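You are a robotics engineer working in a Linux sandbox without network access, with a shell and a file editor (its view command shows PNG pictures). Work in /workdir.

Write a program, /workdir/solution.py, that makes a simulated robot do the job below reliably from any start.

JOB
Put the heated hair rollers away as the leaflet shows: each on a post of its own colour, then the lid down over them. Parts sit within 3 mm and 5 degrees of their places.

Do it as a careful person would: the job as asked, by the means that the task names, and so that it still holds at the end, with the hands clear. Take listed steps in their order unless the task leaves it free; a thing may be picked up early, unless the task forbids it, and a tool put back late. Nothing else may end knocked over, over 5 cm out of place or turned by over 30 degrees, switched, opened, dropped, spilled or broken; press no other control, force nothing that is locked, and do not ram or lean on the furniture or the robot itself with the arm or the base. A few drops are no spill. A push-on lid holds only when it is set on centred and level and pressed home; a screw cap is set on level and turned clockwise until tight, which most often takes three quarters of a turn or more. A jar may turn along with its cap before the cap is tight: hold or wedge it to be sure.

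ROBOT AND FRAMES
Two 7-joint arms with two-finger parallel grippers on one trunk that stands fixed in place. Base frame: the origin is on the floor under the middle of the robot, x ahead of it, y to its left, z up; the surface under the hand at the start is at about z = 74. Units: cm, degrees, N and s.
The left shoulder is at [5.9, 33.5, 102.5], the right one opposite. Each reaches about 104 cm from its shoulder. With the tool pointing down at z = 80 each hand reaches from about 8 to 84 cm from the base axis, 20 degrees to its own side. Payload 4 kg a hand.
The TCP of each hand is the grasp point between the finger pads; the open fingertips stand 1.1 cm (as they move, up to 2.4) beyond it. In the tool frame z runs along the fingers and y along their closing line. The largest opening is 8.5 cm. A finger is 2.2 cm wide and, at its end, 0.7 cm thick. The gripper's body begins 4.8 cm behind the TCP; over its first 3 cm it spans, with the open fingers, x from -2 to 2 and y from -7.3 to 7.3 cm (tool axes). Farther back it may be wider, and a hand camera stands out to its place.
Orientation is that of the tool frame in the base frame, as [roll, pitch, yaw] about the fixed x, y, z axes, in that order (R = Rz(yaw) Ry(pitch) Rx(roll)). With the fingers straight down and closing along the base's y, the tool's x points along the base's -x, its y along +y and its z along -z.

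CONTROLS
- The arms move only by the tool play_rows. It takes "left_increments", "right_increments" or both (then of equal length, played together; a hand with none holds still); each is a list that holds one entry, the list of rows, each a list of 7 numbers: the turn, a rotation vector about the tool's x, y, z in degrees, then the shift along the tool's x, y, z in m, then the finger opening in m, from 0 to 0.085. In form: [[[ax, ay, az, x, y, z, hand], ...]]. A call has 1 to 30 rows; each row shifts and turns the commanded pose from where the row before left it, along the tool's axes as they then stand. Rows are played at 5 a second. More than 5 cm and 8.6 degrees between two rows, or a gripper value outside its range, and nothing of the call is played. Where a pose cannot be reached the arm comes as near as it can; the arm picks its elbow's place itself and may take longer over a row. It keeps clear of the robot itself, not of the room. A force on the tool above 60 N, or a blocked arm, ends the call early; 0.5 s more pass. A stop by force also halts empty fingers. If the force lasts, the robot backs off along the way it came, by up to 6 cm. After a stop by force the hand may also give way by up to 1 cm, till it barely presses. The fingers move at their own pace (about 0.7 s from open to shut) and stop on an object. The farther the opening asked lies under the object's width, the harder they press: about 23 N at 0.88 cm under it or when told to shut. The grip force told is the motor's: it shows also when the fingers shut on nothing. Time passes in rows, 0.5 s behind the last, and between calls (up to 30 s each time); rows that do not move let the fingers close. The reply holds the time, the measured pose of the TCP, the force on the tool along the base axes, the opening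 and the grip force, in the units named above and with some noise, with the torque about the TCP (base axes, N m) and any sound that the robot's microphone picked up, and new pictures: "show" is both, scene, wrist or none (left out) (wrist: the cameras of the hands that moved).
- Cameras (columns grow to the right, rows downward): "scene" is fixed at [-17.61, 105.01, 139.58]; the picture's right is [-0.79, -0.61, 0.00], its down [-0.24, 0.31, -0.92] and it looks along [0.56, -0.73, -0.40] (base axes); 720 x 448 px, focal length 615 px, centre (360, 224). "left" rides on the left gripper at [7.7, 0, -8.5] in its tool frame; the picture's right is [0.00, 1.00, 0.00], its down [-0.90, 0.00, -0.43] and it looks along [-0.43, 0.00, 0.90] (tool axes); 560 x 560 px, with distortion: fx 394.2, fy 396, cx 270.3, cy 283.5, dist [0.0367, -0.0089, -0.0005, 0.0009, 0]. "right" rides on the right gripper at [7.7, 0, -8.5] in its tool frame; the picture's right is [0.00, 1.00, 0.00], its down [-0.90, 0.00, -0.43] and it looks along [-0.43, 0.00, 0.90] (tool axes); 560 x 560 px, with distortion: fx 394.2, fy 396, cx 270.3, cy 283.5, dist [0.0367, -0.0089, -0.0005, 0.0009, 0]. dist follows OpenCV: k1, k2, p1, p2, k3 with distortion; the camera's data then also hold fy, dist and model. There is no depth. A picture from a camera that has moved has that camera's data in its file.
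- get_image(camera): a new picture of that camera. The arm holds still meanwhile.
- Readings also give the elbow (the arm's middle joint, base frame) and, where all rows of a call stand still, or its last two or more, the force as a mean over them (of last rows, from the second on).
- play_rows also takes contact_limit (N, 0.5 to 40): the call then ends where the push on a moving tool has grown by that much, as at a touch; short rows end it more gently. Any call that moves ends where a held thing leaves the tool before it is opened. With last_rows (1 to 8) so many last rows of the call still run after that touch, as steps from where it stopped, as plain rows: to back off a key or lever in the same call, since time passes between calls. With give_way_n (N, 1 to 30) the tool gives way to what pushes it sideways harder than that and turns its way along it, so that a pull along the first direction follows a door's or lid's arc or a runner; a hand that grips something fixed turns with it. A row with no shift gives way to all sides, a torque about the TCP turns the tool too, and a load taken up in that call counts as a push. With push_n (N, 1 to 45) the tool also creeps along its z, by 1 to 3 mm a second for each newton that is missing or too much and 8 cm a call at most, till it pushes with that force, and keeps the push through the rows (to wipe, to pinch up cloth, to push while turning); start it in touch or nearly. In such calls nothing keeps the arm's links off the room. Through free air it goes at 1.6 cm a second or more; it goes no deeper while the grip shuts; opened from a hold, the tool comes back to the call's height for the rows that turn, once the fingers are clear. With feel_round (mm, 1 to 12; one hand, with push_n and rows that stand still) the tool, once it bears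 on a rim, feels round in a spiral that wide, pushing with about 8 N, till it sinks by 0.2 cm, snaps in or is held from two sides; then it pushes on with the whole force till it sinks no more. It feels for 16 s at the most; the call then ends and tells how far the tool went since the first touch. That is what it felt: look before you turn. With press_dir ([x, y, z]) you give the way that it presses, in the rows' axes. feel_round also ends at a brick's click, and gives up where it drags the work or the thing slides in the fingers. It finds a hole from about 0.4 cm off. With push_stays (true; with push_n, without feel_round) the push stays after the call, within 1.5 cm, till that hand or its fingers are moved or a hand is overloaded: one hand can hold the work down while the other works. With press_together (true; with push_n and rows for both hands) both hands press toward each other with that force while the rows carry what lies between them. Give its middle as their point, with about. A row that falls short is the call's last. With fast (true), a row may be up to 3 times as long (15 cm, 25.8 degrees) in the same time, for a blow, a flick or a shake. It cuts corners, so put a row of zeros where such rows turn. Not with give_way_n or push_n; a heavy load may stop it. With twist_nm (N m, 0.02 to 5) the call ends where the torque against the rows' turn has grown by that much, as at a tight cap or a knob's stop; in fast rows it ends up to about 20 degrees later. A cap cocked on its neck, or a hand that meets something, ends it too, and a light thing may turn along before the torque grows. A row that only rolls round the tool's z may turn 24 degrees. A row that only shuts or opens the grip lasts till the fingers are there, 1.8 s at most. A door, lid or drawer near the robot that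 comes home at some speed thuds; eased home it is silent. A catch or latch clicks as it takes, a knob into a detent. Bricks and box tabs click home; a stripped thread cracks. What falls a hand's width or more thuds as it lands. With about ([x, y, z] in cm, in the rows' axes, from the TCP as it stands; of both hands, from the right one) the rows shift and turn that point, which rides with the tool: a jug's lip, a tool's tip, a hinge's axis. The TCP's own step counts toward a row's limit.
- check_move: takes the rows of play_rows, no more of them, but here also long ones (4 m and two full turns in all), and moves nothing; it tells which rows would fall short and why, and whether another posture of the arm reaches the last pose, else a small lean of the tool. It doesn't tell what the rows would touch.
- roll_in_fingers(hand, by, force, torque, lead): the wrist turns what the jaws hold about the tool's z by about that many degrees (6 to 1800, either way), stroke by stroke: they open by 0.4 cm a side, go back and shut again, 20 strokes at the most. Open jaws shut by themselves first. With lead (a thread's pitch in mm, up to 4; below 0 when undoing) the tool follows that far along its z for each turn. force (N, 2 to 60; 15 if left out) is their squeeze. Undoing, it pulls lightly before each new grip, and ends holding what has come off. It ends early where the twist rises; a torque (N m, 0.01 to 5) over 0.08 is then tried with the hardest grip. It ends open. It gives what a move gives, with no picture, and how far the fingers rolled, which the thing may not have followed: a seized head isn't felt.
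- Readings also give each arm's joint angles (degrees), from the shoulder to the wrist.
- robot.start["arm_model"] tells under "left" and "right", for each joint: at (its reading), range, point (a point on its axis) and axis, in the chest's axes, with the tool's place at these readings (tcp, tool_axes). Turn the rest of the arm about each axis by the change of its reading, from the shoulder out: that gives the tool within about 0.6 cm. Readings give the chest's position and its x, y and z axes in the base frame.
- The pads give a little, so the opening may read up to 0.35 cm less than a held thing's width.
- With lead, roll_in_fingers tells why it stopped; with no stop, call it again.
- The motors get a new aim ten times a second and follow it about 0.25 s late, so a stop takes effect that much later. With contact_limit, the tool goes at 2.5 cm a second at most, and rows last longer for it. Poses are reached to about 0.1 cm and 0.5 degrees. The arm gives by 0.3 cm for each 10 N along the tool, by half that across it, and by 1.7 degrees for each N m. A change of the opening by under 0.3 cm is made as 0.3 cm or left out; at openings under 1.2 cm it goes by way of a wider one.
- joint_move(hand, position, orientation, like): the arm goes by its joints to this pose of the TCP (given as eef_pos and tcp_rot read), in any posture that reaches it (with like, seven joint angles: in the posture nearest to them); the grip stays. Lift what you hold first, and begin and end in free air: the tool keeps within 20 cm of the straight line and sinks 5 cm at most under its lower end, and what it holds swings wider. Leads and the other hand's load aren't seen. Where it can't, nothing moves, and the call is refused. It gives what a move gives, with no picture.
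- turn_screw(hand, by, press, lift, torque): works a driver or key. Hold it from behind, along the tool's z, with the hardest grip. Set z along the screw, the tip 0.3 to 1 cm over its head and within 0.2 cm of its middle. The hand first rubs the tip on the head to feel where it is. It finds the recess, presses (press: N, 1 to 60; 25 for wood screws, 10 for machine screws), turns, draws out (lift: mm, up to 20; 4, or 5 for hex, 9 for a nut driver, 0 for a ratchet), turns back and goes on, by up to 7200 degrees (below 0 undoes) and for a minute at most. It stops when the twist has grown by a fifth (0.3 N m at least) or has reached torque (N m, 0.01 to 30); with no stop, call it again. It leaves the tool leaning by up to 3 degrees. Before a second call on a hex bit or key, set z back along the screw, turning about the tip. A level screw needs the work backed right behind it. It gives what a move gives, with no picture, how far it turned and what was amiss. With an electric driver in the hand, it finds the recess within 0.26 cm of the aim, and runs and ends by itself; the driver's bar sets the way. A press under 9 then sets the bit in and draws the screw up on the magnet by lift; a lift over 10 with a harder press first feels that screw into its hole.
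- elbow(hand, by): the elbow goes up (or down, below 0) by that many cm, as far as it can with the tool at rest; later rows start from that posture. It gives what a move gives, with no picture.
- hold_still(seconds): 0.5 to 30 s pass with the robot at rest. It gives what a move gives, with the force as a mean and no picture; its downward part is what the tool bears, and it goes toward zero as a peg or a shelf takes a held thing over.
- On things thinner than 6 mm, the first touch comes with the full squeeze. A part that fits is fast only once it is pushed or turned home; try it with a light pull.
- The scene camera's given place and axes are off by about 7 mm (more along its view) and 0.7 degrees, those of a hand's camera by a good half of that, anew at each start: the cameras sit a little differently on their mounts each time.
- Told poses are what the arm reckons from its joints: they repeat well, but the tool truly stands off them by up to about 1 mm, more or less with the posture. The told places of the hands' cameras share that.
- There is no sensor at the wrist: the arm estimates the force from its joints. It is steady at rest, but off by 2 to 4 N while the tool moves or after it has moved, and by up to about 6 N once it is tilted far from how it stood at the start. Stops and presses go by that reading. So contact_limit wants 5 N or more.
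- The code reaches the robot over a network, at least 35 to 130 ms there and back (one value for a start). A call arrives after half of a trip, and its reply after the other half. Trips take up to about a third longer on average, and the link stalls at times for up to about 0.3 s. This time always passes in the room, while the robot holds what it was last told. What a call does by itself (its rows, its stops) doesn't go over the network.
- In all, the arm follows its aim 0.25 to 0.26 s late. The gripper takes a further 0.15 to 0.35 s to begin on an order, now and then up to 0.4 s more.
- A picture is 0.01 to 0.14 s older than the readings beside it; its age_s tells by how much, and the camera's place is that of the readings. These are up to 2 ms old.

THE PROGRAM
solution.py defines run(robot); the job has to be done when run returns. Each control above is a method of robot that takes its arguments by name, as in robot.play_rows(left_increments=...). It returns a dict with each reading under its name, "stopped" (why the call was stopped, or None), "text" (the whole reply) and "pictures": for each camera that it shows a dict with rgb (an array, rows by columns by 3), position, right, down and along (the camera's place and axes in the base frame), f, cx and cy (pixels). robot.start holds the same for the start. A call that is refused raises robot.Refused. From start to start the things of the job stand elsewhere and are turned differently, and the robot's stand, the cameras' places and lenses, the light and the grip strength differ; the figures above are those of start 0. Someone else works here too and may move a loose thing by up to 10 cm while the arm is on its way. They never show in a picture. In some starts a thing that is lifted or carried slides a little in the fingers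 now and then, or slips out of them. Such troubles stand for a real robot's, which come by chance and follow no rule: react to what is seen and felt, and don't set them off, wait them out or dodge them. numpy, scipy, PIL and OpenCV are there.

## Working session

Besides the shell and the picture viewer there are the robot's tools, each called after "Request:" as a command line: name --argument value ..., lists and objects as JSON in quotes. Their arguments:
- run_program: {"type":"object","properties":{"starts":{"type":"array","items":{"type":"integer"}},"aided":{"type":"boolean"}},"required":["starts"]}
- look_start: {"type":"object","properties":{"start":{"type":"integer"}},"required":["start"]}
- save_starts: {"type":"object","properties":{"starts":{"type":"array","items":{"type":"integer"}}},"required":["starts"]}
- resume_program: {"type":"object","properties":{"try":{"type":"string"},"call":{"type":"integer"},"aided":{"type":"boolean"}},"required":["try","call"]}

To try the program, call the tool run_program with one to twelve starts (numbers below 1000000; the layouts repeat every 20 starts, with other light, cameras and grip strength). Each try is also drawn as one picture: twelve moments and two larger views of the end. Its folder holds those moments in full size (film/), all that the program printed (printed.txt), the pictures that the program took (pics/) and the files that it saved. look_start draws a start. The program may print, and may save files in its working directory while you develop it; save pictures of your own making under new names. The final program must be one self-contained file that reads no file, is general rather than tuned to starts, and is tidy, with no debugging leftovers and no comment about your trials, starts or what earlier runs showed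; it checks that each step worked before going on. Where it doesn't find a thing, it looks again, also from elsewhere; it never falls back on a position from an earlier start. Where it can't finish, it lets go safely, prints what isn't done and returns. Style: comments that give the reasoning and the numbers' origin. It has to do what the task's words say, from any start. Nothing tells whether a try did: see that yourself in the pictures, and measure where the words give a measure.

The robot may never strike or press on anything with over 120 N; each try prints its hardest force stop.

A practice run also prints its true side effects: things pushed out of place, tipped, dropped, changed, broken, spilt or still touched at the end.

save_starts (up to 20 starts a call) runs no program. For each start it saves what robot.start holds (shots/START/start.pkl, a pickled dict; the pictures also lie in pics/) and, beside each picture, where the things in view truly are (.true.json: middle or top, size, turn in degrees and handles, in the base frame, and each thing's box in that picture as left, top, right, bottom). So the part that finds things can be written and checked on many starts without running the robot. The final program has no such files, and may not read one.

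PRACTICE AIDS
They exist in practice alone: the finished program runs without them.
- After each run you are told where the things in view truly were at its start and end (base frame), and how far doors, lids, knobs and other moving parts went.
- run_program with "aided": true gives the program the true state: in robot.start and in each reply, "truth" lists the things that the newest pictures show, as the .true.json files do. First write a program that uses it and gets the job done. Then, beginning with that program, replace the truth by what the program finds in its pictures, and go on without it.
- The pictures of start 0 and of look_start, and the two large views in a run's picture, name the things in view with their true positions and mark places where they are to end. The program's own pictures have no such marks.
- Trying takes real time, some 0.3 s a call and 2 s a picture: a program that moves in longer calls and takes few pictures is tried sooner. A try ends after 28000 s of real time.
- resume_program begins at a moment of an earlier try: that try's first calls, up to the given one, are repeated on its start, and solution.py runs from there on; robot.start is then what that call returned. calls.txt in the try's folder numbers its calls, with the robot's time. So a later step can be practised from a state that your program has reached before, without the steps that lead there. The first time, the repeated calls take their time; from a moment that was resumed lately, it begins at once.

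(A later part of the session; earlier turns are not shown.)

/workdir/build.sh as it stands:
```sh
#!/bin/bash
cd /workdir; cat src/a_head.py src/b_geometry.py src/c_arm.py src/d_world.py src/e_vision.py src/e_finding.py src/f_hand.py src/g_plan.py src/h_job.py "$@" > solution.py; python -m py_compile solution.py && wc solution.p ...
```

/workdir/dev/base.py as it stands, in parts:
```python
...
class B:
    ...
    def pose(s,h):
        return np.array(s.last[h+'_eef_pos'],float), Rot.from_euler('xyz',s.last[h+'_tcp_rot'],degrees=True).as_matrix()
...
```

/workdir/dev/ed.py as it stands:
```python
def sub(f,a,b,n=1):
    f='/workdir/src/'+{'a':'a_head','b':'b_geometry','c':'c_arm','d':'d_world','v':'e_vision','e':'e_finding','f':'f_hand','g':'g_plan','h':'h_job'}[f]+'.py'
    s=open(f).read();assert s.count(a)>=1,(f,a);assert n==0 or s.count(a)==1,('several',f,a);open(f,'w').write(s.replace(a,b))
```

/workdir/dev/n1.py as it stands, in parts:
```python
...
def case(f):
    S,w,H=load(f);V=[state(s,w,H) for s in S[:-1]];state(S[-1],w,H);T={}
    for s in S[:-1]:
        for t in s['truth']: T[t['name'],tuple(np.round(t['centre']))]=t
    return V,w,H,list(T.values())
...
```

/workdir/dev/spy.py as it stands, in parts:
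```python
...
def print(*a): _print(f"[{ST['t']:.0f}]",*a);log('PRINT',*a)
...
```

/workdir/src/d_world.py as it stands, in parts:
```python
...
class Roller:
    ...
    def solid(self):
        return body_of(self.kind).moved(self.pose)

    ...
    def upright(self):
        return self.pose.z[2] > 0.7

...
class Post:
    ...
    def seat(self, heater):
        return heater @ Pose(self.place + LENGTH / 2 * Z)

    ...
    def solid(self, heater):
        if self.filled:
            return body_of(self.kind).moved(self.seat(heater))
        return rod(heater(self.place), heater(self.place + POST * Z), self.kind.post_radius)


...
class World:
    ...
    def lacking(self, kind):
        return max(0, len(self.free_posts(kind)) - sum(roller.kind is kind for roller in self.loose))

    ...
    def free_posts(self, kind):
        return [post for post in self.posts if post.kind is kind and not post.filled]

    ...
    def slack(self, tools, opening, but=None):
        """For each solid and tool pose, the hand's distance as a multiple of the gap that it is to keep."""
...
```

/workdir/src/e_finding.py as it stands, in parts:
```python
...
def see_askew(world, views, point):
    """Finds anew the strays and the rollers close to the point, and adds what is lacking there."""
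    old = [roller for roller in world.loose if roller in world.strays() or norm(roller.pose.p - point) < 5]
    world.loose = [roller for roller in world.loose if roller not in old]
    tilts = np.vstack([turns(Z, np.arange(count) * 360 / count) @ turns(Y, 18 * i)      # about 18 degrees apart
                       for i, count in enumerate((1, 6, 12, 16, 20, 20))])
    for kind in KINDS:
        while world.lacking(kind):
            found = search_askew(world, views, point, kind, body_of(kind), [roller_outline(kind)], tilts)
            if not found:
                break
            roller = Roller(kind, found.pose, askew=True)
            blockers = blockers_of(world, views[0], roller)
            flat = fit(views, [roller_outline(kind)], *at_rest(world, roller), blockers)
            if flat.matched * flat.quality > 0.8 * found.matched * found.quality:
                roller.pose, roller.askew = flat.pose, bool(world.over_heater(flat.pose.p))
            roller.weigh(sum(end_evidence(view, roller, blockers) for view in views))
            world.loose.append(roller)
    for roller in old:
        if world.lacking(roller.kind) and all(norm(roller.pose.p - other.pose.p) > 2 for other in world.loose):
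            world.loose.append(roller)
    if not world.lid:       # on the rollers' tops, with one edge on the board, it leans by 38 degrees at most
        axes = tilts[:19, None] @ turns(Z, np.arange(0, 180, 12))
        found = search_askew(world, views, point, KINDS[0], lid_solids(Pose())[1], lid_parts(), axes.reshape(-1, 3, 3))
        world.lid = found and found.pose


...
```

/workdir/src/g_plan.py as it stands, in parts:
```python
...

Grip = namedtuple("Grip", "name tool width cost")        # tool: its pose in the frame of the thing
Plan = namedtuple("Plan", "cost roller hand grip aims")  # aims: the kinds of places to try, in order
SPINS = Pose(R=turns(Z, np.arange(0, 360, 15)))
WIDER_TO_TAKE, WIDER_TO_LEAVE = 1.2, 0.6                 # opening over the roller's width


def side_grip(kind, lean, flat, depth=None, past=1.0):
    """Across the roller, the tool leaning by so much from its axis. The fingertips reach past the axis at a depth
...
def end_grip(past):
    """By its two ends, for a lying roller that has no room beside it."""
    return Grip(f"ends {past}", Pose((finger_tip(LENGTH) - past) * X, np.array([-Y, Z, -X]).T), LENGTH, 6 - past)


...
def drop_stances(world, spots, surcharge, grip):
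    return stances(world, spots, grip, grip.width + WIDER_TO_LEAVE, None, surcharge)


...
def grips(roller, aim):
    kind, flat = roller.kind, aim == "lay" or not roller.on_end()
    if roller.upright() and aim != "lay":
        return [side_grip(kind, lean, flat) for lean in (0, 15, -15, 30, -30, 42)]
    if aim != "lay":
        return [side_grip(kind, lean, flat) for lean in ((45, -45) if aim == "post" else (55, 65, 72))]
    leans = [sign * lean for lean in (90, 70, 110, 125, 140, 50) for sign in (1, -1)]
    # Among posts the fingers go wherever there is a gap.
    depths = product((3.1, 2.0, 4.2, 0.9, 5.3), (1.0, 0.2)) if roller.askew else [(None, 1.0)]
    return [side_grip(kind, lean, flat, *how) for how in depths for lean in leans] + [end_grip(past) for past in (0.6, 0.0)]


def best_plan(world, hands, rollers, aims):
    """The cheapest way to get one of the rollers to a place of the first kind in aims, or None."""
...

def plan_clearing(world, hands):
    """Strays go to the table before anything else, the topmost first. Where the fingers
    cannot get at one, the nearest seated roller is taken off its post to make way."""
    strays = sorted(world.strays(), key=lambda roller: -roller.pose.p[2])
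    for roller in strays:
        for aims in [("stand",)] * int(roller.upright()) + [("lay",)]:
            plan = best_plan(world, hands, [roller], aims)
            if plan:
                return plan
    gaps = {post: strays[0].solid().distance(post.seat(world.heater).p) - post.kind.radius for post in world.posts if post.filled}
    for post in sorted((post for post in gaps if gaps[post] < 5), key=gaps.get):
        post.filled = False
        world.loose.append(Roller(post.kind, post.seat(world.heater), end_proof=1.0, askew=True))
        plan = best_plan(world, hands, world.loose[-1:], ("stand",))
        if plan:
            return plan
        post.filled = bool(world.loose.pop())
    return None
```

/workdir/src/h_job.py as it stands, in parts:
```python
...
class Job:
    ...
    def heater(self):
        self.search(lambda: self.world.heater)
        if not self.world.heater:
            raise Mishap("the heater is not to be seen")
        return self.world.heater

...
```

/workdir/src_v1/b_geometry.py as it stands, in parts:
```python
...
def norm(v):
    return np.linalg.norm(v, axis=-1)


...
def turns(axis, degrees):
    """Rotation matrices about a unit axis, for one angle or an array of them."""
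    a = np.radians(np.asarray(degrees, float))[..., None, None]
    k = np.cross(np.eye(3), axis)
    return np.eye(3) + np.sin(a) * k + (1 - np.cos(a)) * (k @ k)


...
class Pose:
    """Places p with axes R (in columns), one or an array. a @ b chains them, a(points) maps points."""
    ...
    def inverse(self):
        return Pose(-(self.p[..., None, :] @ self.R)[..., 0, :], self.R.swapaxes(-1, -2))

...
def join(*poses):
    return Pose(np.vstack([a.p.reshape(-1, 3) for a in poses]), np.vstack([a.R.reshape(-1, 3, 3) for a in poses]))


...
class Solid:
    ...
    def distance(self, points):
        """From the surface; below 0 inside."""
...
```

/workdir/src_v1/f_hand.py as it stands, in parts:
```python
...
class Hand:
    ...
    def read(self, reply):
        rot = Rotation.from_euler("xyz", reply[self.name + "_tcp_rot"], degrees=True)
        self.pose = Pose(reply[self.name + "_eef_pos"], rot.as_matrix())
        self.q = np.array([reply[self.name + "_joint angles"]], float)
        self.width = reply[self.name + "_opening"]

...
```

```bash
cd /workdir && cat src/h_job.py; cat dev/spy.py dev/drop.py lg.sh
```

```text
# ---------------------------------------------------------------- the job

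TOUCH = 8.0     # the force reading is off by up to 6 N, so a touch has to be more than that
HALF_TURNS = Pose(R=turns(Z, [0, 180]))
# Across the handle, the fingertips 0.4 cm over the lid's top.
LID_GRIP = Grip("handle", Pose((LID[2] + 0.4 + finger_tip(HANDLE[0])) * Z, turns(Z, 90) @ DOWN), HANDLE[0], 0.0)


def differ(a, b, shift, degrees):
    return norm(a.p - b.p) > shift or angle(a.R.T, b.R.T).max() > degrees


class Load:
    """What a hand has gripped: a roller of that kind or, with no kind, the lid. pose is in the tool frame."""

    def __init__(self, hand, kind, grip, end_proof=0.0):
        self.hand, self.kind, self.grip, self.end_proof = hand, kind, grip, end_proof
        self.note(grip.tool.inverse())

    def note(self, pose):
        self.pose = pose
        self.hand.load = [body_of(self.kind).moved(pose)] if self.kind else lid_solids(pose)

    def measure(self, view):
        """Where the picture gives no clear outline, the last known pose stands; the way down is felt anyway."""
        gripped = self.grip.tool.inverse()
        self.note((measure_held_roller(view, self.kind, gripped) if self.kind else measure_held_lid(view, gripped)) or self.pose)
        view.load = self.hand.opaque_load()

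    def check(self):
        if not self.hand.holds(self.grip.width):
            self.hand.world.trail = self.hand.pose.p
            raise Mishap(f"the {self.kind.name + ' roller' if self.kind else 'lid'} has left the fingers")


class Job:
    def __init__(self, robot):
        self.robot, self.world = robot, World()
        self.hands = [Hand(robot, name, self.world) for name in ("left", "right")]
        self.hands[0].other, self.hands[1].other = self.hands[::-1]
        self.views = []             # all pictures till the cameras are calibrated, then the last few
        self.calibrated = False
        self.lost = 0               # how many things the last search has left unfound
        self.mishaps = 0            # in a row

    # ---- looking

    def picture(self, hand):
        """The pause lets the arm settle, as a picture is up to 0.14 s older than its readings."""
        hand.read(self.robot.hold_still(seconds=0.5))
        view = View(self.robot.get_image(camera=hand.name)["pictures"][hand.name], hand)
        self.views = (self.views[-6:] if self.calibrated else self.views) + [view]
        return view

    def nearest_first(self, point):
        return sorted(self.hands, key=lambda hand: norm(hand.arm.shoulder - point))

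    def look_at(self, point, distance, yaw, leans=(0, 20, 38), ways=None, hands=None):
        """Aims a tool at the point and returns what its camera shows. The tool leans toward the given headings, else
        away from the shoulder, which spares reach. At a yaw of 100 toward its own side the last joint is mid-range."""
        for hand in hands or self.nearest_first(point):
            for turn, lean, way in product((0, 40, -40), leans, ways or [heading(point - hand.arm.shoulder)]):
                R = turns(turns(Z, way) @ Y, -lean) @ turns(Z, hand.side * yaw + turn) @ DOWN
                tool = hand.lifted(Pose(point - distance * R[:, 2], R))
                if len(hand.stands(tool)):
                    hand.other.park()
                    if hand.travel(tool):
                        return observe(self.world, self.picture(hand))
        return []

    def search(self, found):
        """Looks over the table until found() holds, then once more from the other side. From 32 cm a picture
        covers about 54 by 34 cm, so these places overlap."""
        x, y, _ = self.world.board.p
        start = self.world.board.p if self.world.trail is None else np.append(self.world.trail[:2], TABLE)
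        points = sorted(grid([x - 22, x + 6], y + np.arange(-46, 51, 24), [TABLE]), key=lambda point: norm(point - start))
        for yaw, point in product((100, -80), [start] + points):
            if found():
                break
            self.look_at(point, 32, yaw)

    def heater(self):
        self.search(lambda: self.world.heater)
        if not self.world.heater:
            raise Mishap("the heater is not to be seen")
        return self.world.heater

    def find_room(self):
        """The first moves are only upward and about the tool's axis, as nothing is known yet."""
        self.views = [View(self.robot.start["pictures"][hand.name], hand) for hand in self.hands]
        for hand in self.hands:
            hand.read(self.robot.elbow(hand=hand.name, by=10))
        for turn in (0, 45, 45):
            for hand in self.hands:
                hand.slide(Pose(hand.aim.p, turns(Z, hand.side * turn) @ hand.aim.R).raised_to(TABLE + 42))
                self.picture(hand)
            if see_room(self.world, self.views):
                for view in self.views:
                    observe(self.world, view)
                return
        raise Mishap("the board is not to be seen")

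    def calibrate_cameras(self):
        """Each hand looks at the heater from four sides; then all the pictures so far are read anew."""
        world, first = self.world, 0
        for _ in range(3):
            for hand, (distance, yaw, lean) in product(self.hands, ((24, 10, 20), (28, 100, 0), (20, 170, 28), (18, 260, 0))):
                self.look_at(self.heater()(HEATER[2] * Z), distance, yaw, (lean, lean + 15, 45), hands=[hand])
            self.heater()
            error, used = calibrate(world, self.views[first:])
            if error < 0.4 and all(sum(view.hand is hand for view in used) >= 3 for hand in self.hands):
                break
            first = len(self.views)     # these pictures disagree, as when the heater is moved between them
        self.calibrated, world.loose, world.lid = True, [], None
        see_room(world, self.views)
        for view in self.views:
            observe(world, view)

    def inspect(self, roller):
        """A standing roller is looked at from above, a lying one end-on: first the end that faces the arm."""
        point, other_side = roller.pose.p, 180 * (roller.inspections % 2)
        roller.inspections += 1
        if roller.upright():
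            self.look_at(point, 20, 100 + other_side)
        else:
            outward = heading(point - self.nearest_first(point)[0].arm.shoulder)
            way = outward + wrap(heading(roller.pose.z) - outward, 180) + other_side
            self.look_at(point, 20, 100 + 90 * (roller.inspections > 2), (45, 32), (way, way + 30, way - 30))

    def survey(self, point):
        """Looks at a place from above and from four sides for things that lie askew there."""
        self.views = []
        for yaw, lean, way in ((100, 0, 0), (280, 0, 0), (100, 32, 0), (100, 32, 90), (190, 32, -90), (10, 25, 180)):
            self.look_at(point, 20, yaw, (lean, lean + 12), (way, way + 35, way - 35))
        if len(self.views) > 2 and self.world.heater:
            see_askew(self.world, self.views, point)

    def take_stock(self):
        """Looks until everything is accounted for and every roller's closed end is known. What cannot be
        found flat on the table may lie on the heater or askew near where it was lost."""
        world = self.world
        if self.mishaps % 3 == 2 and world.trail is not None:
            self.survey(np.append(world.trail[:2], TABLE + 5))
        for _ in range(25):
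            self.lost, trail = min(self.lost, world.missing()), world.trail
            unsure = [roller for roller in world.loose
                      if roller.end_proof < SURE and roller.inspections < 4 and roller not in world.strays()]
            if world.missing() > self.lost:
                self.search(lambda: world.missing() <= self.lost)
                for point in (self.heater().p, trail):
                    if world.missing() > self.lost and point is not None:
                        self.survey(np.append(point[:2], TABLE + 8))
                self.lost = world.missing()
            elif unsure:
                self.inspect(unsure[0])
            else:
                break
        self.heater()
        if world.strays():
            self.survey(max((roller.pose.p for roller in world.strays()), key=lambda p: p[2]))

    def confirm(self, posts, seen=()):
        """Looks until a roller has shown on each of these posts. Where none does, the post counts as free again."""
        posts = [post for post in posts if post not in seen]
        for yaw in (100, 190, 280, 10):
            if posts:
                seen = self.look_at(self.heater()(posts[0].place * [0.5, 0.5, 2]), 20, yaw)
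                posts = [post for post in posts if post not in seen]
        for post in posts:
            post.filled = False
        return not posts

    # ---- gripping and setting down, for rollers and lid alike

    def approach(self, hand, tools, costs, before, after):
        """Travels to before(tool) for the best tool pose that has a way there and on to after(tool); returns its index."""
        hand.other.park()
        for _, i in islice(hand.choices(tools, costs), 6):
            if hand.travel(before(tools[i]), line(before(tools[i]), tools[i]), line(tools[i], after(tools[i]))):
                return i
        raise Mishap(f"the {hand.name} arm finds no way")

    def take(self, hand, thing, grip, tools, costs):
        """Measures the thing from 10 cm and again from 5 cm, follows it if it is a little off, and grips it."""
        world, seen = self.world, False
        hand.set_jaws(grip.width + WIDER_TO_TAKE)
        tool = tools[self.approach(hand, tools, costs, backed_off, lambda tool: tool.raised_to(world.clear() + 7))]
        # From 5 cm on the fingers have no more room to swerve than the 0.6 cm by which each stands open.
        for share, shift in ((0.5, 1.5), (0.0, 0.5)):
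            before = world.pose_of(thing)
            seen |= thing in observe(world, self.picture(hand))
            now = world.pose_of(thing)
            if not now or differ(now, before, shift, 12) or not (share or seen):
                raise Mishap("what was to be gripped is not seen where it was")
            tool = now @ before.inverse() @ tool
            goal = tool + share * (backed_off(tool).p - tool.p)
            if world.slack(join(tool), hand.opening, thing).min() < 0:
                raise Mishap("something is in the fingers' way")
            if not hand.steer(goal, contact_limit=TOUCH) and norm(hand.pose.p - goal.p) > 0.4:
                raise Mishap("the fingers met something on their way down")
        hand.set_jaws(0.0)
        if not hand.holds(grip.width):
            raise Mishap("the fingers did not get hold")

    def lower(self, load, spot, gap, on_heater, still_free=lambda: True):
        """Measures the load, and the heater in the same picture, from above and again from gap over the spot;
        then goes down until it touches. Returns the spot as last measured and how far over it the load stopped."""
        world, hand = self.world, load.hand
        for _ in range(2):
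            view, before = self.picture(hand), world.heater
            load.check()
            load.measure(view)
            observe(world, view)
            if on_heater and (not world.heater or differ(world.heater, before, 1.0, 5)) or not still_free():
                raise Mishap("the place has changed")
            spot = world.heater @ before.inverse() @ spot if on_heater else spot
            hand.steer(spot @ load.pose.inverse() + gap * Z, contact_limit=TOUCH)
            load.check()
        hand.steer(spot @ load.pose.inverse() + -0.15 * Z, step=1.0, contact_limit=TOUCH)
        load.check()
        return spot, (hand.pose @ load.pose).p[2] - spot.p[2]

    def release(self, hand):
        if self.world.lid_in_hand and hand.holds(LID_GRIP.width):
            self.world.lid = hand.pose @ hand.load[0].pose @ Pose(-LID[2] / 2 * Z)
        hand.load, self.world.lid_in_hand = [], False
        hand.set_jaws(min(8.5, hand.width + WIDER_TO_LEAVE))
        hand.slide(backed_off(hand.aim))

    def recover(self):
        """Lets go safely: what is still held is lowered until it touches, and the fingers are drawn back."""
        for hand in self.hands:
            low = hand.aim(hand.outline())[:, 2].min()
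            if hand.load and hand.width > 1:
                hand.slide(hand.aim + (TABLE - 0.2 - low) * Z, contact_limit=TOUCH)
            if hand.opening == 0 or low < self.world.clear() - 1:
                self.release(hand)

    # ---- the steps

    def onto_post(self, load, post, spot):
        spot, short = self.lower(load, spot, POST + 0.6, True, lambda: not post.filled)
        if short > 1.0:                 # its rim stands on the post's tip, or it binds
            load.hand.feel_down()
            load.check()
            short = (load.hand.pose @ load.pose).p[2] - spot.p[2]
        if short > POST - 1.5:
            raise Mishap("the roller does not go over its post")
        # Once it is 1.5 cm on, the post guides it, and it drops the rest if the fingers can go no deeper.
        self.release(load.hand)
        post.filled = True
        if self.confirm([post], observe(self.world, self.picture(load.hand))):
            self.world.setbacks.clear()
        else:
            self.world.loose.append(Roller(load.kind, spot + short * Z))

    def onto_table(self, load, place, spot):
        world = self.world
        _, short = self.lower(load, spot, 1.5, False, lambda: min(solid.distance(spot.p) for solid in world.things()) > LENGTH / 2)
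        if short > 0.6:
            raise Mishap("the roller does not get down to the table")
        self.release(load.hand)
        world.loose.append(Roller(load.kind, place, load.end_proof))
        observe(world, self.picture(load.hand))

    def move_roller(self, plan):
        """Each kind of place in the plan gets three tries, as long as the roller stays in the fingers."""
        world, hand, roller, grip = self.world, plan.hand, plan.roller, plan.grip
        world.setbacks[roller, hand, grip.name] += 1
        self.take(hand, roller, grip, *pick_stances(world, roller, grip))
        world.loose.remove(roller)
        load = Load(hand, roller.kind, grip, min(roller.end_proof, SURE + 0.1))
        for aim, _ in product(plan.aims, range(3)):
            try:
                self.heater()
                spots, surcharge = places(world, self.hands, roller.kind, aim)
                tools, costs = drop_stances(world, spots, surcharge, grip._replace(tool=load.pose.inverse()))
                i = self.approach(hand, tools, costs, hand.lifted, backed_off)
                if aim == "post":
                    return self.onto_post(load, world.free_posts(roller.kind)[i // len(SPINS)], tools[i] @ load.pose)
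                return self.onto_table(load, spots[i // len(SPINS)], tools[i] @ load.pose)
            except Mishap as trouble:
                if not hand.load:
                    raise
                load.check()
                print(f"{trouble}; trying again")
                world.setbacks[roller.kind, hand, grip.name] += 1
        raise Mishap("no place is found for the roller")

    def close_lid(self):
        world = self.world

        def effort(hand):
            ends = (hand.choices(pose @ HALF_TURNS @ LID_GRIP.tool, np.zeros(2)) for pose in (world.lid, world.heater + LEDGE * Z))
            return sum(next(end, [np.inf])[0] for end in ends) + 5 * world.setbacks["lid", hand]

        hand = min(self.hands, key=effort)
        world.setbacks["lid", hand] += 1
        self.take(hand, "lid", LID_GRIP, world.lid @ HALF_TURNS @ LID_GRIP.tool, np.zeros(2))
        world.lid, world.lid_in_hand, load = None, True, Load(hand, None, LID_GRIP)
        # The lid has about 0.15 cm of play round the deck. Where it lands on the deck's edge, it is tried that much aside.
        for aside in 0.2 * np.array([0 * X, 0 * X, X, -X, Y, -Y]):
            try:
                spots = self.heater() @ Pose(aside + LEDGE * Z) @ HALF_TURNS
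                i = self.approach(hand, spots @ load.pose.inverse(), np.zeros(2), hand.lifted, backed_off)
                if self.lower(load, spots[i], 2.0, True)[1] < 0.35:
                    # The arm gives 0.3 cm for 10 N: a light press home.
                    hand.slide(hand.aim + -0.5 * Z, step=0.15, contact_limit=15)
                    return self.release(hand)
            except Mishap as trouble:
                load.check()
                print(f"{trouble}; trying again")
        raise Mishap("the lid does not go down")

    def lid_is_down(self):
        """Whether one picture shows both lid and heater, the lid within 3 mm and 2 degrees of its place."""
        world = self.world
        for yaw in (100, 190, 280, 10):
            seen = self.look_at(self.heater()((LEDGE + LID[2]) * Z), 16, yaw)
            if "lid" in seen and "heater" in seen:
                return not all(differ(world.lid, seat, 0.3, 2) for seat in world.heater @ Pose(LEDGE * Z) @ HALF_TURNS)
        return False

    def next_step(self):
        """Does what comes next in the leaflet's order; False if there is no way to."""
        world = self.world
        kind = next((kind for kind in KINDS if world.free_posts(kind)), None)
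        if kind:
            plan = plan_clearing(world, self.hands) if world.strays() else plan_move(world, self.hands, kind)
            if plan:
                self.move_roller(plan)
            return bool(plan)
        if world.lid and (world.covered() or self.confirm(world.posts)):
            self.close_lid()
        return bool(world.lid)

    def work(self):
        """Thirteen rollers take up to three moves each; the other rounds are for mishaps."""
        world, dead_ends = self.world, 0
        self.find_room()
        for _ in range(80):
            try:
                if not self.calibrated:
                    self.calibrate_cameras()
                self.take_stock()
                if world.covered() and self.lid_is_down():
                    return True
                if not self.next_step():
                    dead_ends += 1
                    if dead_ends == 3:
                        break
                    self.lost, world.loose = 0, []      # everything is looked for afresh
                    world.setbacks.clear()
                self.mishaps = 0
            except (Mishap, self.robot.Refused) as trouble:
                print(f"{trouble}; planning anew")
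                self.mishaps += 1
                self.recover()
        return False


def run(robot):
    job, done = Job(robot), False
    try:
        done = job.work()
        job.recover()
        for hand in job.hands:
            hand.park()
    except (Mishap, robot.Refused) as trouble:
        print(trouble)
        job.recover()
    if done:
        print("Done: all rollers are on their posts and the lid is down.")
    else:
        left = [f"{len(job.world.free_posts(kind))} {kind.name}" for kind in KINDS if job.world.free_posts(kind)]
        print("Not done: " + (", ".join(left) + " roller(s) not on their posts; " if left else "") + "the lid is not seen down.")


# ======== development wrapper
import pickle, time, traceback
np.set_printoptions(precision=2,suppress=True,linewidth=220)
LOG=open('log.txt','w');SH=[];ST=dict(truth=None,job=None,t=0)
def log(*a): _print(*a,file=LOG,flush=True)
_print=print
def print(*a): _print(f"[{ST['t']:.0f}]",*a);log('PRINT',*a)
class Spy:
    def __init__(s,r): s.r=r;s.start=r.start;s.Refused=r.Refused;s.n=0
    def __getattr__(s,n):
        def f(**k):
            s.n+=1
            try: r=getattr(s.r,n)(**k)
            except s.r.Refused as e: log('  REFUSED',n,e,np.array(k.get('like',0)));raise
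            ST['t']=r.get('time',ST['t'])
            if n=='get_image': ST['truth']=r.get('truth')
            elif n!='hold_still':
                h=k.get('hand') or ('left' if 'left_increments' in k else 'right')
                extra=[l for l in r['text'].split('\n') if not l.startswith(('left_','right_','time','chest','truth')) and 'allow a turn' not in l]
                log(f"  c{s.n} {r['time']:6.1f} {n[:5]} {h[0]} n={len(k.get(h+'_increments',[[]])[0])} {k.get('contact_limit','')}",r[h+'_eef_pos'],r[h+'_tcp_rot'],'F',r[h+'_wrist_force'],'w',r[h+'_opening'],np.round(r[h+'_joint angles']).astype(int),extra or '')
            return r
        return f
def P2(p): return p and (np.array(p.p),np.array(p.R)) or None
_View=View
class View(_View):
    def __init__(s,picture,hand):
        super().__init__(picture,hand);w=hand.world;s.id=len(SH);s.truth=ST['truth']
        SH.append(dict(tag=sys._getframe(2).f_code.co_name,cam=hand.name,pic={k:(cv2.imencode('.png',v)[1] if k=='rgb' else v) for k,v in picture.items()},truth=s.truth,p=np.array(hand.pose.p),R=np.array(hand.pose.R),width=hand.width,
            filled=[p.filled for p in w.posts],oq=hand.other.q,q=hand.q,loose=[(o.kind.name,np.array(o.pose.p),np.array(o.pose.R),o.end_proof) for o in w.loose],heater=P2(w.heater),lid=P2(w.lid),board=w.board and np.array(w.board.p),leaflet=w.leaflet,
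            mount=P2(hand.mount),cast=hand.cast,lid_in_hand=w.lid_in_hand,load=[(P2(o.pose),o.half,o.round) for o in hand.load],t=ST['t']))
import sys
def terr(T,name,p):
    c=[t for t in T or [] if name in t['name']]
    if not c: return ''
    t=min(c,key=lambda t:norm(p-t['centre']));return f"err{p-t['centre']} tilt {t['tilt']}"
_observe=observe
def observe(w,v):
    old=list(w.loose);t0=time.process_time();seen=_observe(w,v)
    d=lambda o:f"{o.kind.name[:2]}{'' if o.upright() else 'L'}{o.pose.p.round(1)}e{o.end_proof:.1f}"
    log(f"view {v.id} {SH[v.id]['tag']} {v.hand.name} cpu {time.process_time()-t0:.1f}",[x for x in seen if isinstance(x,str)],'posts',[w.posts.index(x) for x in seen if isinstance(x,Post)],'rollers',sum(isinstance(x,Roller) for x in seen),'missing',w.missing(),
        'heater',w.heater and (w.heater.p,round(float(heading(w.heater.x)),1)),'NEW',[d(o) for o in w.loose if o not in old],'GONE',[d(o) for o in old if o not in w.loose])
    return seen
_calibrate=calibrate
def calibrate(w,views):
    r=_calibrate(w,views);log('calibrate',r[0],[v.id for v in r[1]],[(h.mount.p,Rotation.from_matrix(np.array(h.mount.R)).as_rotvec(degrees=True)) for h in ST['job'].hands],w.heater.p,w.board.p,w.leaflet);return r
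def wrapm(cls,name,before=None,after=None):
    f=getattr(cls,name)
    def g(s,*a,**k):
        if before: before(s,*a)
        r=f(s,*a,**k)
        if after: after(s,r,*a)
        return r
    setattr(cls,name,g)
wrapm(Job,'__init__',after=lambda s,r,*a:ST.update(job=s))
wrapm(Job,'move_roller',lambda s,p:log('==',p.roller.kind.name,p.roller.pose.p,'up' if p.roller.upright() else f'lying {heading(p.roller.pose.z):.0f}',f'proof {p.roller.end_proof:.1f}',p.hand.name,p.aims,p.grip.name,f'cost {p.cost:.1f}'))
wrapm(Job,'take',after=lambda s,r,h,thing,*a:log('taken',s.world.pose_of(thing).p,terr(ST['truth'],'lid' if thing=='lid' else thing.kind.name,s.world.pose_of(thing)(5.3*Z*(thing=='lid')))))
def meas(s,r,v):
    g=s.grip.tool.inverse();P=v.tool@s.pose;SH[v.id]['held']=(s.kind and s.kind.name,*P2(g))
    log('held: slid',P.p-(v.tool@g).p,f'swung {angle(s.pose.z,g.z):.1f}',terr(v.truth,s.kind.name if s.kind else 'lid',P(5.3*Z*(not s.kind))))
wrapm(Load,'measure',after=meas)
wrapm(Job,'lower',after=lambda s,r,*a:log(f'short {r[1]:.2f}'))
wrapm(Job,'inspect',lambda s,o:log('inspect',o.kind.name,o.pose.p,o.upright(),o.end_proof),lambda s,r,o:log('  ->',o.end_proof))
wrapm(Hand,'feel_down',lambda s:print('FEEL'))
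wrapm(Job,'close_lid',lambda s:log('== lid'),lambda s,r:log('lid result',r,s.world.lid and (s.world.heater.inverse()@s.world.lid).p))
_run=run
def run(robot):
    ST['truth']=robot.start.get('truth');t0=time.process_time()
    try: _run(Spy(robot))
    except Exception: print(traceback.format_exc())
    finally:
        print(f'cpu {time.process_time()-t0:.0f} views {len(SH)}');pickle.dump(SH,open('shots.pkl','wb'))
def st(s,r,goal): log('   steer',sys._getframe(2).f_code.co_name,r,'pose-goal',s.pose.p-goal.p,'pose-aim',s.pose.p-s.aim.p,'before',ST['off'],'rot',Rotation.from_matrix(s.pose.R@goal.R.T).as_rotvec(degrees=True),'rot before',ST['roff'])
wrapm(Hand,'steer',lambda s,g:ST.update(off=s.pose.p-s.aim.p,roff=Rotation.from_matrix(s.pose.R@s.aim.R.T).as_rotvec(degrees=True)),st)

# ======== stress test: lets go of the load on purpose over the heater
import os
RND=np.random.default_rng(int(abs(time.time()*1000))%2**31)
P_CARRY,P_LID,SURVEY=0.3,0.7,True
ST.update(armed=False,dropped=False,drops=0,lid_drops=0)
def arm(s,r,h,thing,*a): ST['armed']=RND.random()<(P_LID*(ST['lid_drops']<2) if thing=='lid' else P_CARRY);ST['late']=RND.random()<0.4
wrapm(Job,'take',after=arm)
_play=Hand.play
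def play(s,path,**stops):
    w=s.world
    if ST['armed'] and s.load and w.heater and s.opening==0:
        P=join(path);c=(P@s.load[0].pose).p;margin=12 if w.lid_in_hand else 1.5
        over=(np.abs(w.heater.inverse()(c))[:,:2]<HEATER[:2]/2+margin).all(1)&(P(s.load[0].skin(2))[...,2].min(1)>w.heater.p[2]+HEATER[2]+POST)
        if over.any() and (not ST['late'] or stops):
            k=RND.choice(np.nonzero(over)[0]);ST['armed']=False;ST['dropped']=True;ST['drops']+=1;ST['lid_drops']+=w.lid_in_hand
            print('DROP',c[k],'late' if stops else 'on the way',f'row {k}/{len(P)}')
            if k>1: _play(s,P[:k-1])
            s.opening=s.width+1.0;rest=P[max(0,k-1) if k>1 else 0:][:4]
            _play(s,join(rest,rest[-1]));s.opening=0.0;_play(s,s.aim)
            return False
    return _play(s,path,**stops)
Hand.play=play
def survey(s,r):
    if ST['dropped']:
        ST['dropped']=False;w=s.world;first=len(SH)
        if SURVEY and w.heater:
            c=w.heater(np.array([0,0,7.]))
            for yaw,lean,way in ((100,0,0),(100,35,0),(100,35,90),(190,35,-90),(10,30,45)):
                s.look_at(c,22,yaw,(lean,lean+12,10),(way,way+30,way-30))
            odd={}
            for t in sum((x['truth'] or [] for x in SH[first:]),[]):
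                l=w.heater.inverse()(np.array(t['centre'])) if w.heater else np.zeros(3)
                seated=any(norm(l-p.place-3.1*Z)<.4 for p in w.posts)
                if 'heater' not in t['name'] and 'board' not in t['name'] and not seated and ((np.abs(l[:2])<HEATER[:2]/2+3).all() or min(abs(t['tilt']-x) for x in (0,90))>3): odd[t['name'],tuple(t['centre'])]=f"{t['name']} in heater frame {l} tilt {t['tilt']}"
            print('AFTER',f'views {first}-{len(SH)-1}',list(odd.values()),'missing',w.missing())
wrapm(Job,'recover',after=survey)
sed -E "s/np\.float64//g; s/array//g; s/NEW \[\]//; s/GONE \[\]//; s/ +/ /g; s/heater \(\(\(.*\) +$//; s/heater \(\(\[[^N]*NEW/NEW/; s/cpu [0-9.]+ //" | cut -c1-${1:-240}
```

```bash
cd /workdir && cat dev/ed.py dev/n1.py dev/n2.py dev/lab2.py; ls cases/*
```

```text
def sub(f,a,b,n=1):
    f='/workdir/src/'+{'a':'a_head','b':'b_geometry','c':'c_arm','d':'d_world','v':'e_vision','e':'e_finding','f':'f_hand','g':'g_plan','h':'h_job'}[f]+'.py'
    s=open(f).read();assert s.count(a)>=1,(f,a);assert n==0 or s.count(a)==1,('several',f,a);open(f,'w').write(s.replace(a,b))
exec(open('dev/lab2.py').read())
def case(f):
    S,w,H=load(f);V=[state(s,w,H) for s in S[:-1]];state(S[-1],w,H);T={}
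    for s in S[:-1]:
        for t in s['truth']: T[t['name'],tuple(np.round(t['centre']))]=t
    return V,w,H,list(T.values())
if __name__=='__main__':
  for f in sys.argv[1:]:
    V,w,H,T=case(f);old=list(w.loose);t0=time.time()
    see_askew(w,V[:5],w.heater.p+7*Z)
    for o in w.loose:
        if o in old and o not in w.strays(): continue
        t=min((t for t in T if o.kind.name in t['name']),key=lambda t:norm(o.pose.p-t['centre']))
        print(f[6:],o.kind.name,'old'*(o in old),f'{time.time()-t0:.1f}s',o.pose.p,'err',o.pose.p-t['centre'],f"tilt {angle(o.pose.z,Z):.0f}/{t['tilt']} ev {o.end_proof:.1f}",o.askew)
    for k in range(6):
        if not w.strays(): break
        t0=time.time();p=plan_clearing(w,list(H.values()))
        print('   plan',f'{time.time()-t0:.1f}s',p and (p.roller.kind.name,p.roller.pose.p,p.hand.name,p.grip.name,p.aims,round(p.cost,1)))
        if not p: break
        w.loose.remove(p.roller)
exec(open('dev/n1.py').read().split("if __name__")[0])
for f in ('cases/start78/011_70.pkl','cases/start76/011_74.pkl'):
    V,w,H,T=case(f);print(f,[p.filled for p in w.posts],[(o.kind.name,o.pose.p,o.upright()) for o in w.loose]);print([(t['name'][6:10],t['centre'],t['tilt']) for t in T if t['centre'][2]<82 or t['tilt']])
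    w.loose=[o for o in w.loose if norm(o.pose.p-w.heater.p)>22]
    for v in V[:5]: observe(w,v);print('  ',[(o.kind.name,o.pose.p,round(float(o.pose.z[2]),1)) for o in w.loose if norm(o.pose.p-w.heater.p)<22])
V,w,H,T=case('cases/start78/011_62.pkl');see_askew(w,V[:5],w.heater.p+7*Z);o=w.strays()[0]
for p in w.posts:
    if o.solid().distance(p.seat(w.heater).p)-p.kind.radius<5: p.filled=False
res=[]
for g in grips(o,'lay'):
    tools=join(join(o.pose)[:,None]@SPINS@g.tool);tools=tools[(tools.z[:,2]<-.1)&(np.abs(tools.y[:,2])<.6)]
    if not len(tools): continue
    s=w.slack(tools,g.width+1.2,o);i=s.min(0).argmax();res.append((round(s.min(0)[i],2),g.name,s[:,i].argmin()-5-len(w.loose),round(tools.y[i,2],2)))
print(sorted(res)[::-1][:12])
exec(open('dev/lab.py').read())
exec(compile(open('src/h_job.py').read(),'h_job','exec'))
def state(s,w,H):
    h=H[s['cam']];h.mount=Pose(*s['mount']);h.cast=s['cast'];h.green_seen=1e9;h.load=[Solid(Pose(*p),2*half,r) for p,half,r in s['load']]
    w.board=None if s['board'] is None else Pose(s['board']);w.leaflet=s['leaflet'];w.heater=s['heater'] and Pose(*s['heater']);w.lid=s['lid'] and Pose(*s['lid']);w.lid_in_hand=s['lid_in_hand'];w.loose=[]
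    for k,p,R,e in s['loose']: w.loose.append(Roller(KN[k],Pose(p,R)));w.loose[-1].end_proof=e
    for p,f in zip(w.posts,s['filled']): p.filled=f
    return mk(s,H)
_fit=fit;Q=[]
def fit(*a):
    r=_fit(*a);Q.append(r);return r
def crop(v,pose,parts,colour,label,sc=1.6,bl=()):
    c=v.pixels(pose.p);M=np.array([[sc,0,230-c[0]*sc],[0,sc,230-c[1]*sc]])
    rgb=(255*(v.picture['rgb'][:,:,::-1]/255.)**.7).astype(np.uint8)
    im=cv2.warpAffine(rgb,M,(460,460),flags=cv2.INTER_CUBIC)
    lk=cv2.warpAffine((np.dstack([v.like['bare']*.5,(1-v.without([]))*.3,v.like[colour]])*255).clip(0,255).astype(np.uint8),M,(460,460))
    for part in parts:
        pts,_=v.outline(pose,part);pts=pts[v.sees(pose(pts),bl)]
        for u in v.pixels(pose(pts)): cv2.circle(im,tuple((M@[*u,1]).round().astype(int)),1,(0,255,255),-1)
    cv2.putText(im,label,(5,18),0,.6,(0,255,255));return np.vstack([im,lk])
cases/start72:
011_106.pkl
011_114.pkl
011_121.pkl
011_19.pkl
011_33.pkl
011_45.pkl

cases/start74:
011_15.pkl

cases/start75:
011_26.pkl
011_54.pkl
011_82.pkl

cases/start76:
011_65.pkl
011_74.pkl

cases/start77:
011_50.pkl
011_57.pkl
011_79.pkl

cases/start78:
011_40.pkl
011_62.pkl
011_70.pkl
011_90.pkl
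```

```bash
cd /workdir && export OMP_NUM_THREADS=1 && cat > /tmp/e1.py <<'EOF'
exec(open('/workdir/dev/ed.py').read())
sub('e','''    """Finds anew the strays and the rollers close to the point, and adds what is lacking there."""''',
'''    """Finds anew the strays and the rollers close to the point, and adds what else is there. The count is
    no guide here: from one side, a leaning roller can pass for one that lies on the table farther off."""''')
sub('e','''        while world.lacking(kind):
            found = search_askew''','''        for _ in world.free_posts(kind):
            found = search_askew''')
# opening is part of the grip
sub('g','''Grip = namedtuple("Grip", "name tool width cost")        # tool: its pose in the frame of the thing
Plan = namedtuple("Plan", "cost roller hand grip aims")  # aims: the kinds of places to try, in order
SPINS = Pose(R=turns(Z, np.arange(0, 360, 15)))
WIDER_TO_TAKE, WIDER_TO_LEAVE = 1.2, 0.6                 # opening over the roller's width
''','''WIDE, NARROW = 1.2, 0.6     # opening over a thing's width: to take it, and to leave it or to take it from a tight place
SPINS = Pose(R=turns(Z, np.arange(0, 360, 15)))
Grip = namedtuple("Grip", "name tool width cost play", defaults=[WIDE])     # tool: its pose in the frame of the thing
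Plan = namedtuple("Plan", "cost roller hand grip aims")                     # aims: the kinds of places to try, in order
''')
sub('g','grip.width + WIDER_TO_TAKE','grip.width + grip.play')
sub('g','grip.width + WIDER_TO_LEAVE','grip.width + NARROW')
sub('h','grip.width + WIDER_TO_TAKE','grip.width + grip.play')
sub('h','hand.width + WIDER_TO_LEAVE','hand.width + NARROW')
sub('g','''    depths = product((3.1, 2.0, 4.2, 0.9, 5.3), (1.0, 0.2)) if roller.askew else [(None, 1.0)]
    return [side_grip(kind, lean, flat, *how) for how in depths for lean in leans] + [end_grip(past) for past in (0.6, 0.0)]
''','''    depths = product((3.1, 2.0, 4.2, 0.7, 5.5), (1.0, 0.2)) if roller.askew else [(None, 1.0)]
    found = [side_grip(kind, lean, flat, *how) for how in depths for lean in leans] + [end_grip(past) for past in (0.6, 0.0)]
    return found + [grip._replace(play=NARROW, cost=grip.cost + 4) for grip in found if roller.askew]
''')
sub('g','''def plan_clearing(world, hands):
    """Strays go to the table before anything else, the topmost first. Where the fingers
    cannot get at one, the nearest seated roller is taken off its post to make way."""
    strays = sorted(world.strays(), key=lambda roller: -roller.pose.p[2])
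    for roller in strays:
        for aims in [("stand",)] * int(roller.upright()) + [("lay",)]:
            plan = best_plan(world, hands, [roller], aims)
            if plan:
                return plan
    gaps = {post: strays[0].solid().distance(post.seat(world.heater).p) - post.kind.radius for post in world.posts if post.filled}
    for post in sorted((post for post in gaps if gaps[post] < 5), key=gaps.get):
        post.filled = False
''','''def plan_stray(world, hands, roller):
    aims = [("stand",)] * int(roller.upright()) + [("lay",)]
    return next(filter(None, (best_plan(world, hands, [roller], aim) for aim in aims)), None)


def plan_clearing(world, hands):
    """Strays go to the table before anything else, the topmost first. Where the fingers cannot get at one,
    but could if its seated neighbours were gone, the nearest of those is taken off its post."""
    strays = sorted(world.strays(), key=lambda roller: -roller.pose.p[2])
    plan = next(filter(None, (plan_stray(world, hands, roller) for roller in strays)), None)
    if plan:
        return plan
    gaps = {post: strays[0].solid().distance(post.seat(world.heater).p) - post.kind.radius for post in world.posts if post.filled}
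    near = sorted((post for post in gaps if gaps[post] < 5), key=gaps.get)
    for post in near:
        post.filled = False
    helps = plan_stray(world, hands, strays[0])
    for post in near:
        post.filled = True
    for post in near if helps else []:
        post.filled = False
''')
EOF
python /tmp/e1.py && ./build.sh && time python dev/n1.py cases/*/*.pkl 2>&1 | cut -c1-200
```

```text
 1837 12241 96206 solution.py
start72/011_121.pkl teal  0.4s [34.11  6.26 75.14] err [-0.79  0.16  0.04] tilt 90/89 ev 0.5 False
start74/011_15.pkl purple  1.3s [64.35 13.32 82.3 ] err [-0.05  0.02  0.  ] tilt 0/0 ev 5.0 True
   plan 0.3s ('purple', array([64.35, 13.32, 82.3 ]), 'left', 'side 0 1.0 1.0', ('stand',), np.float64(0.4))
start76/011_74.pkl pink  0.8s [59.15 -6.94 78.15] err [ 0.15 -0.14  0.05] tilt 180/180 ev 1.7 False
start77/011_57.pkl teal  0.7s [53.1   7.92 82.31] err [-0.1  -0.08  0.01] tilt 0/0 ev 5.0 True
   plan 0.4s ('teal', array([53.1 ,  7.92, 82.31]), 'right', 'side 0 1.0 1.0', ('stand',), np.float64(2.9))
start78/011_62.pkl teal  0.6s [61.36  4.85 80.3 ] err [-0.04 -0.05 -0.  ] tilt 90/90 ev 0.0 True
   plan 8.2s None
start78/011_70.pkl teal  1.5s [61.21  4.91 80.31] err [0.01 0.01 0.01] tilt 90/90 ev 0.9 True
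start78/011_70.pkl teal  1.5s [64.7   7.61 83.07] err [-0.    0.01 -0.03] tilt 48/47 ev 2.6 True
   plan 6.3s ('teal', array([64.7 ,  7.61, 83.07]), 'left', 'side -50 0.7 1.0', ('lay',), np.float64(23.1))
   plan 8.4s None
start78/011_90.pkl teal  1.0s [61.22  4.88 80.32] err [ 0.02 -0.02  0.02] tilt 90/90 ev 0.0 True
start78/011_90.pkl teal  1.0s [67.11  5.77 80.32] err [ 0.01 -0.03  0.02] tilt 90/90 ev 0.7 True
   plan 11.1s None
real	0m48.823s
user	0m47.983s
sys	0m0.653s
```

```bash
cd /workdir && export OMP_NUM_THREADS=1 && cat > dev/n2.py <<'EOF'
exec(open('dev/n1.py').read().split("if __name__")[0])
for f in ('cases/start78/011_62.pkl','cases/start78/011_90.pkl'):
  V,w,H,T=case(f);see_askew(w,V[:5],w.heater.p+7*Z)
  print([int(p.filled) for p in w.posts])
  for o in w.strays():
    l=w.heater.inverse()@o.pose;print(l.p,l.z,[ (p.kind.name,p.place[:2]) for p in w.posts if norm((p.place-l.p)[:2])<6])
    F=[p.filled for p in w.posts]
    for p in w.posts:
        if o.solid().distance(p.seat(w.heater).p)-p.kind.radius<5: p.filled=False
    res=[]
    for g in grips(o,'lay'):
        tools=join(join(o.pose)[:,None]@SPINS@g.tool);tools=tools[(tools.z[:,2]<-.1)&(np.abs(tools.y[:,2])<.6)]
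        if not len(tools): continue
        s=w.slack(tools,g.width+g.play,o);i=s.min(0).argmax();res.append((float(round(s.min(0)[i],2)),g.name,g.play,int(s[:,i].argmin()-5-(len(w.loose)-1)-1),float(round(tools.y[i,2],2))))
    print(sorted(res)[::-1][:8])
    for p,x in zip(w.posts,F): p.filled=x
EOF
python dev/n2.py
```

```text
[1, 1, 1, 1, 1, 1, 1, 1, 1, 0, 0, 0, 0]
[-0.28  0.12  5.3 ] [-0.97 -0.24 -0.  ] [('purple', array([ 4.92, -2.76])), ('purple', array([4.92, 2.76])), ('pink', array([-0.51, -2.76])), ('pink', array([-0.51,  2.76])), ('teal', array([-5.43,  0.  ]))]
[(0.69, 'side 90 5.5 0.2', 1.2, 6, -0.0), (0.69, 'side -90 5.5 0.2', 1.2, 6, 0.0), (0.59, 'side 90 5.5 0.2', 0.6, 6, -0.0), (0.59, 'side -90 5.5 0.2', 0.6, 6, 0.0), (-0.26, 'ends 0.0', 0.6, 1, -0.0), (-0.4, 'side 70 0.7 0.2', 0.6, 8, 0.26), (-0.4, 'side -70 0.7 0.2', 0.6, 8, -0.26), (-0.52, 'side 110 5.5 0.2', 0.6, 2, -0.0)]
[1, 1, 1, 1, 1, 1, 1, 1, 1, 1, 1, 0, 0]
[-0.24 -0.06  5.29] [ 0.97  0.24 -0.  ] [('purple', array([ 4.92, -2.76])), ('purple', array([4.92, 2.76])), ('pink', array([-0.51, -2.76])), ('pink', array([-0.51,  2.76])), ('teal', array([-5.43,  0.  ]))]
[(0.66, 'side 90 0.7 0.2', 1.2, 1, -0.0), (0.66, 'side -90 0.7 0.2', 1.2, 1, 0.0), (0.56, 'side 90 0.7 0.2', 0.6, 1, -0.0), (0.56, 'side -90 0.7 0.2', 0.6, 1, 0.0), (0.21, 'ends 0.0', 0.6, 10, 0.0), (0.03, 'ends 0.0', 1.2, 10, 0.0), (-0.56, 'side 70 0.7 0.2', 0.6, 1, -0.0), (-0.56, 'side -70 0.7 0.2', 0.6, 1, 0.0)]
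[-3.36  5.01  5.29] [-0.08  1.   -0.  ] [('pink', array([-0.51,  2.76])), ('pink', array([-0.51,  8.29])), ('teal', array([-5.43,  0.  ])), ('teal', array([-5.43,  4.42])), ('teal', array([-5.43,  8.84]))]
[(0.22, 'side 90 2.0 0.2', 1.2, 11, 0.0), (0.22, 'side -90 2.0 0.2', 1.2, 11, -0.0), (-0.06, 'ends 0.0', 0.6, -2, -0.0), (-0.18, 'ends 0.0', 1.2, -2, -0.0), (-0.29, 'side 90 2.0 1.0', 1.2, 11, 0.0), (-0.29, 'side -90 2.0 1.0', 1.2, 11, -0.0), (-0.37, 'side 70 2.0 0.2', 0.6, 11, 0.26), (-0.37, 'side -70 2.0 0.2', 0.6, 11, -0.26)]
```

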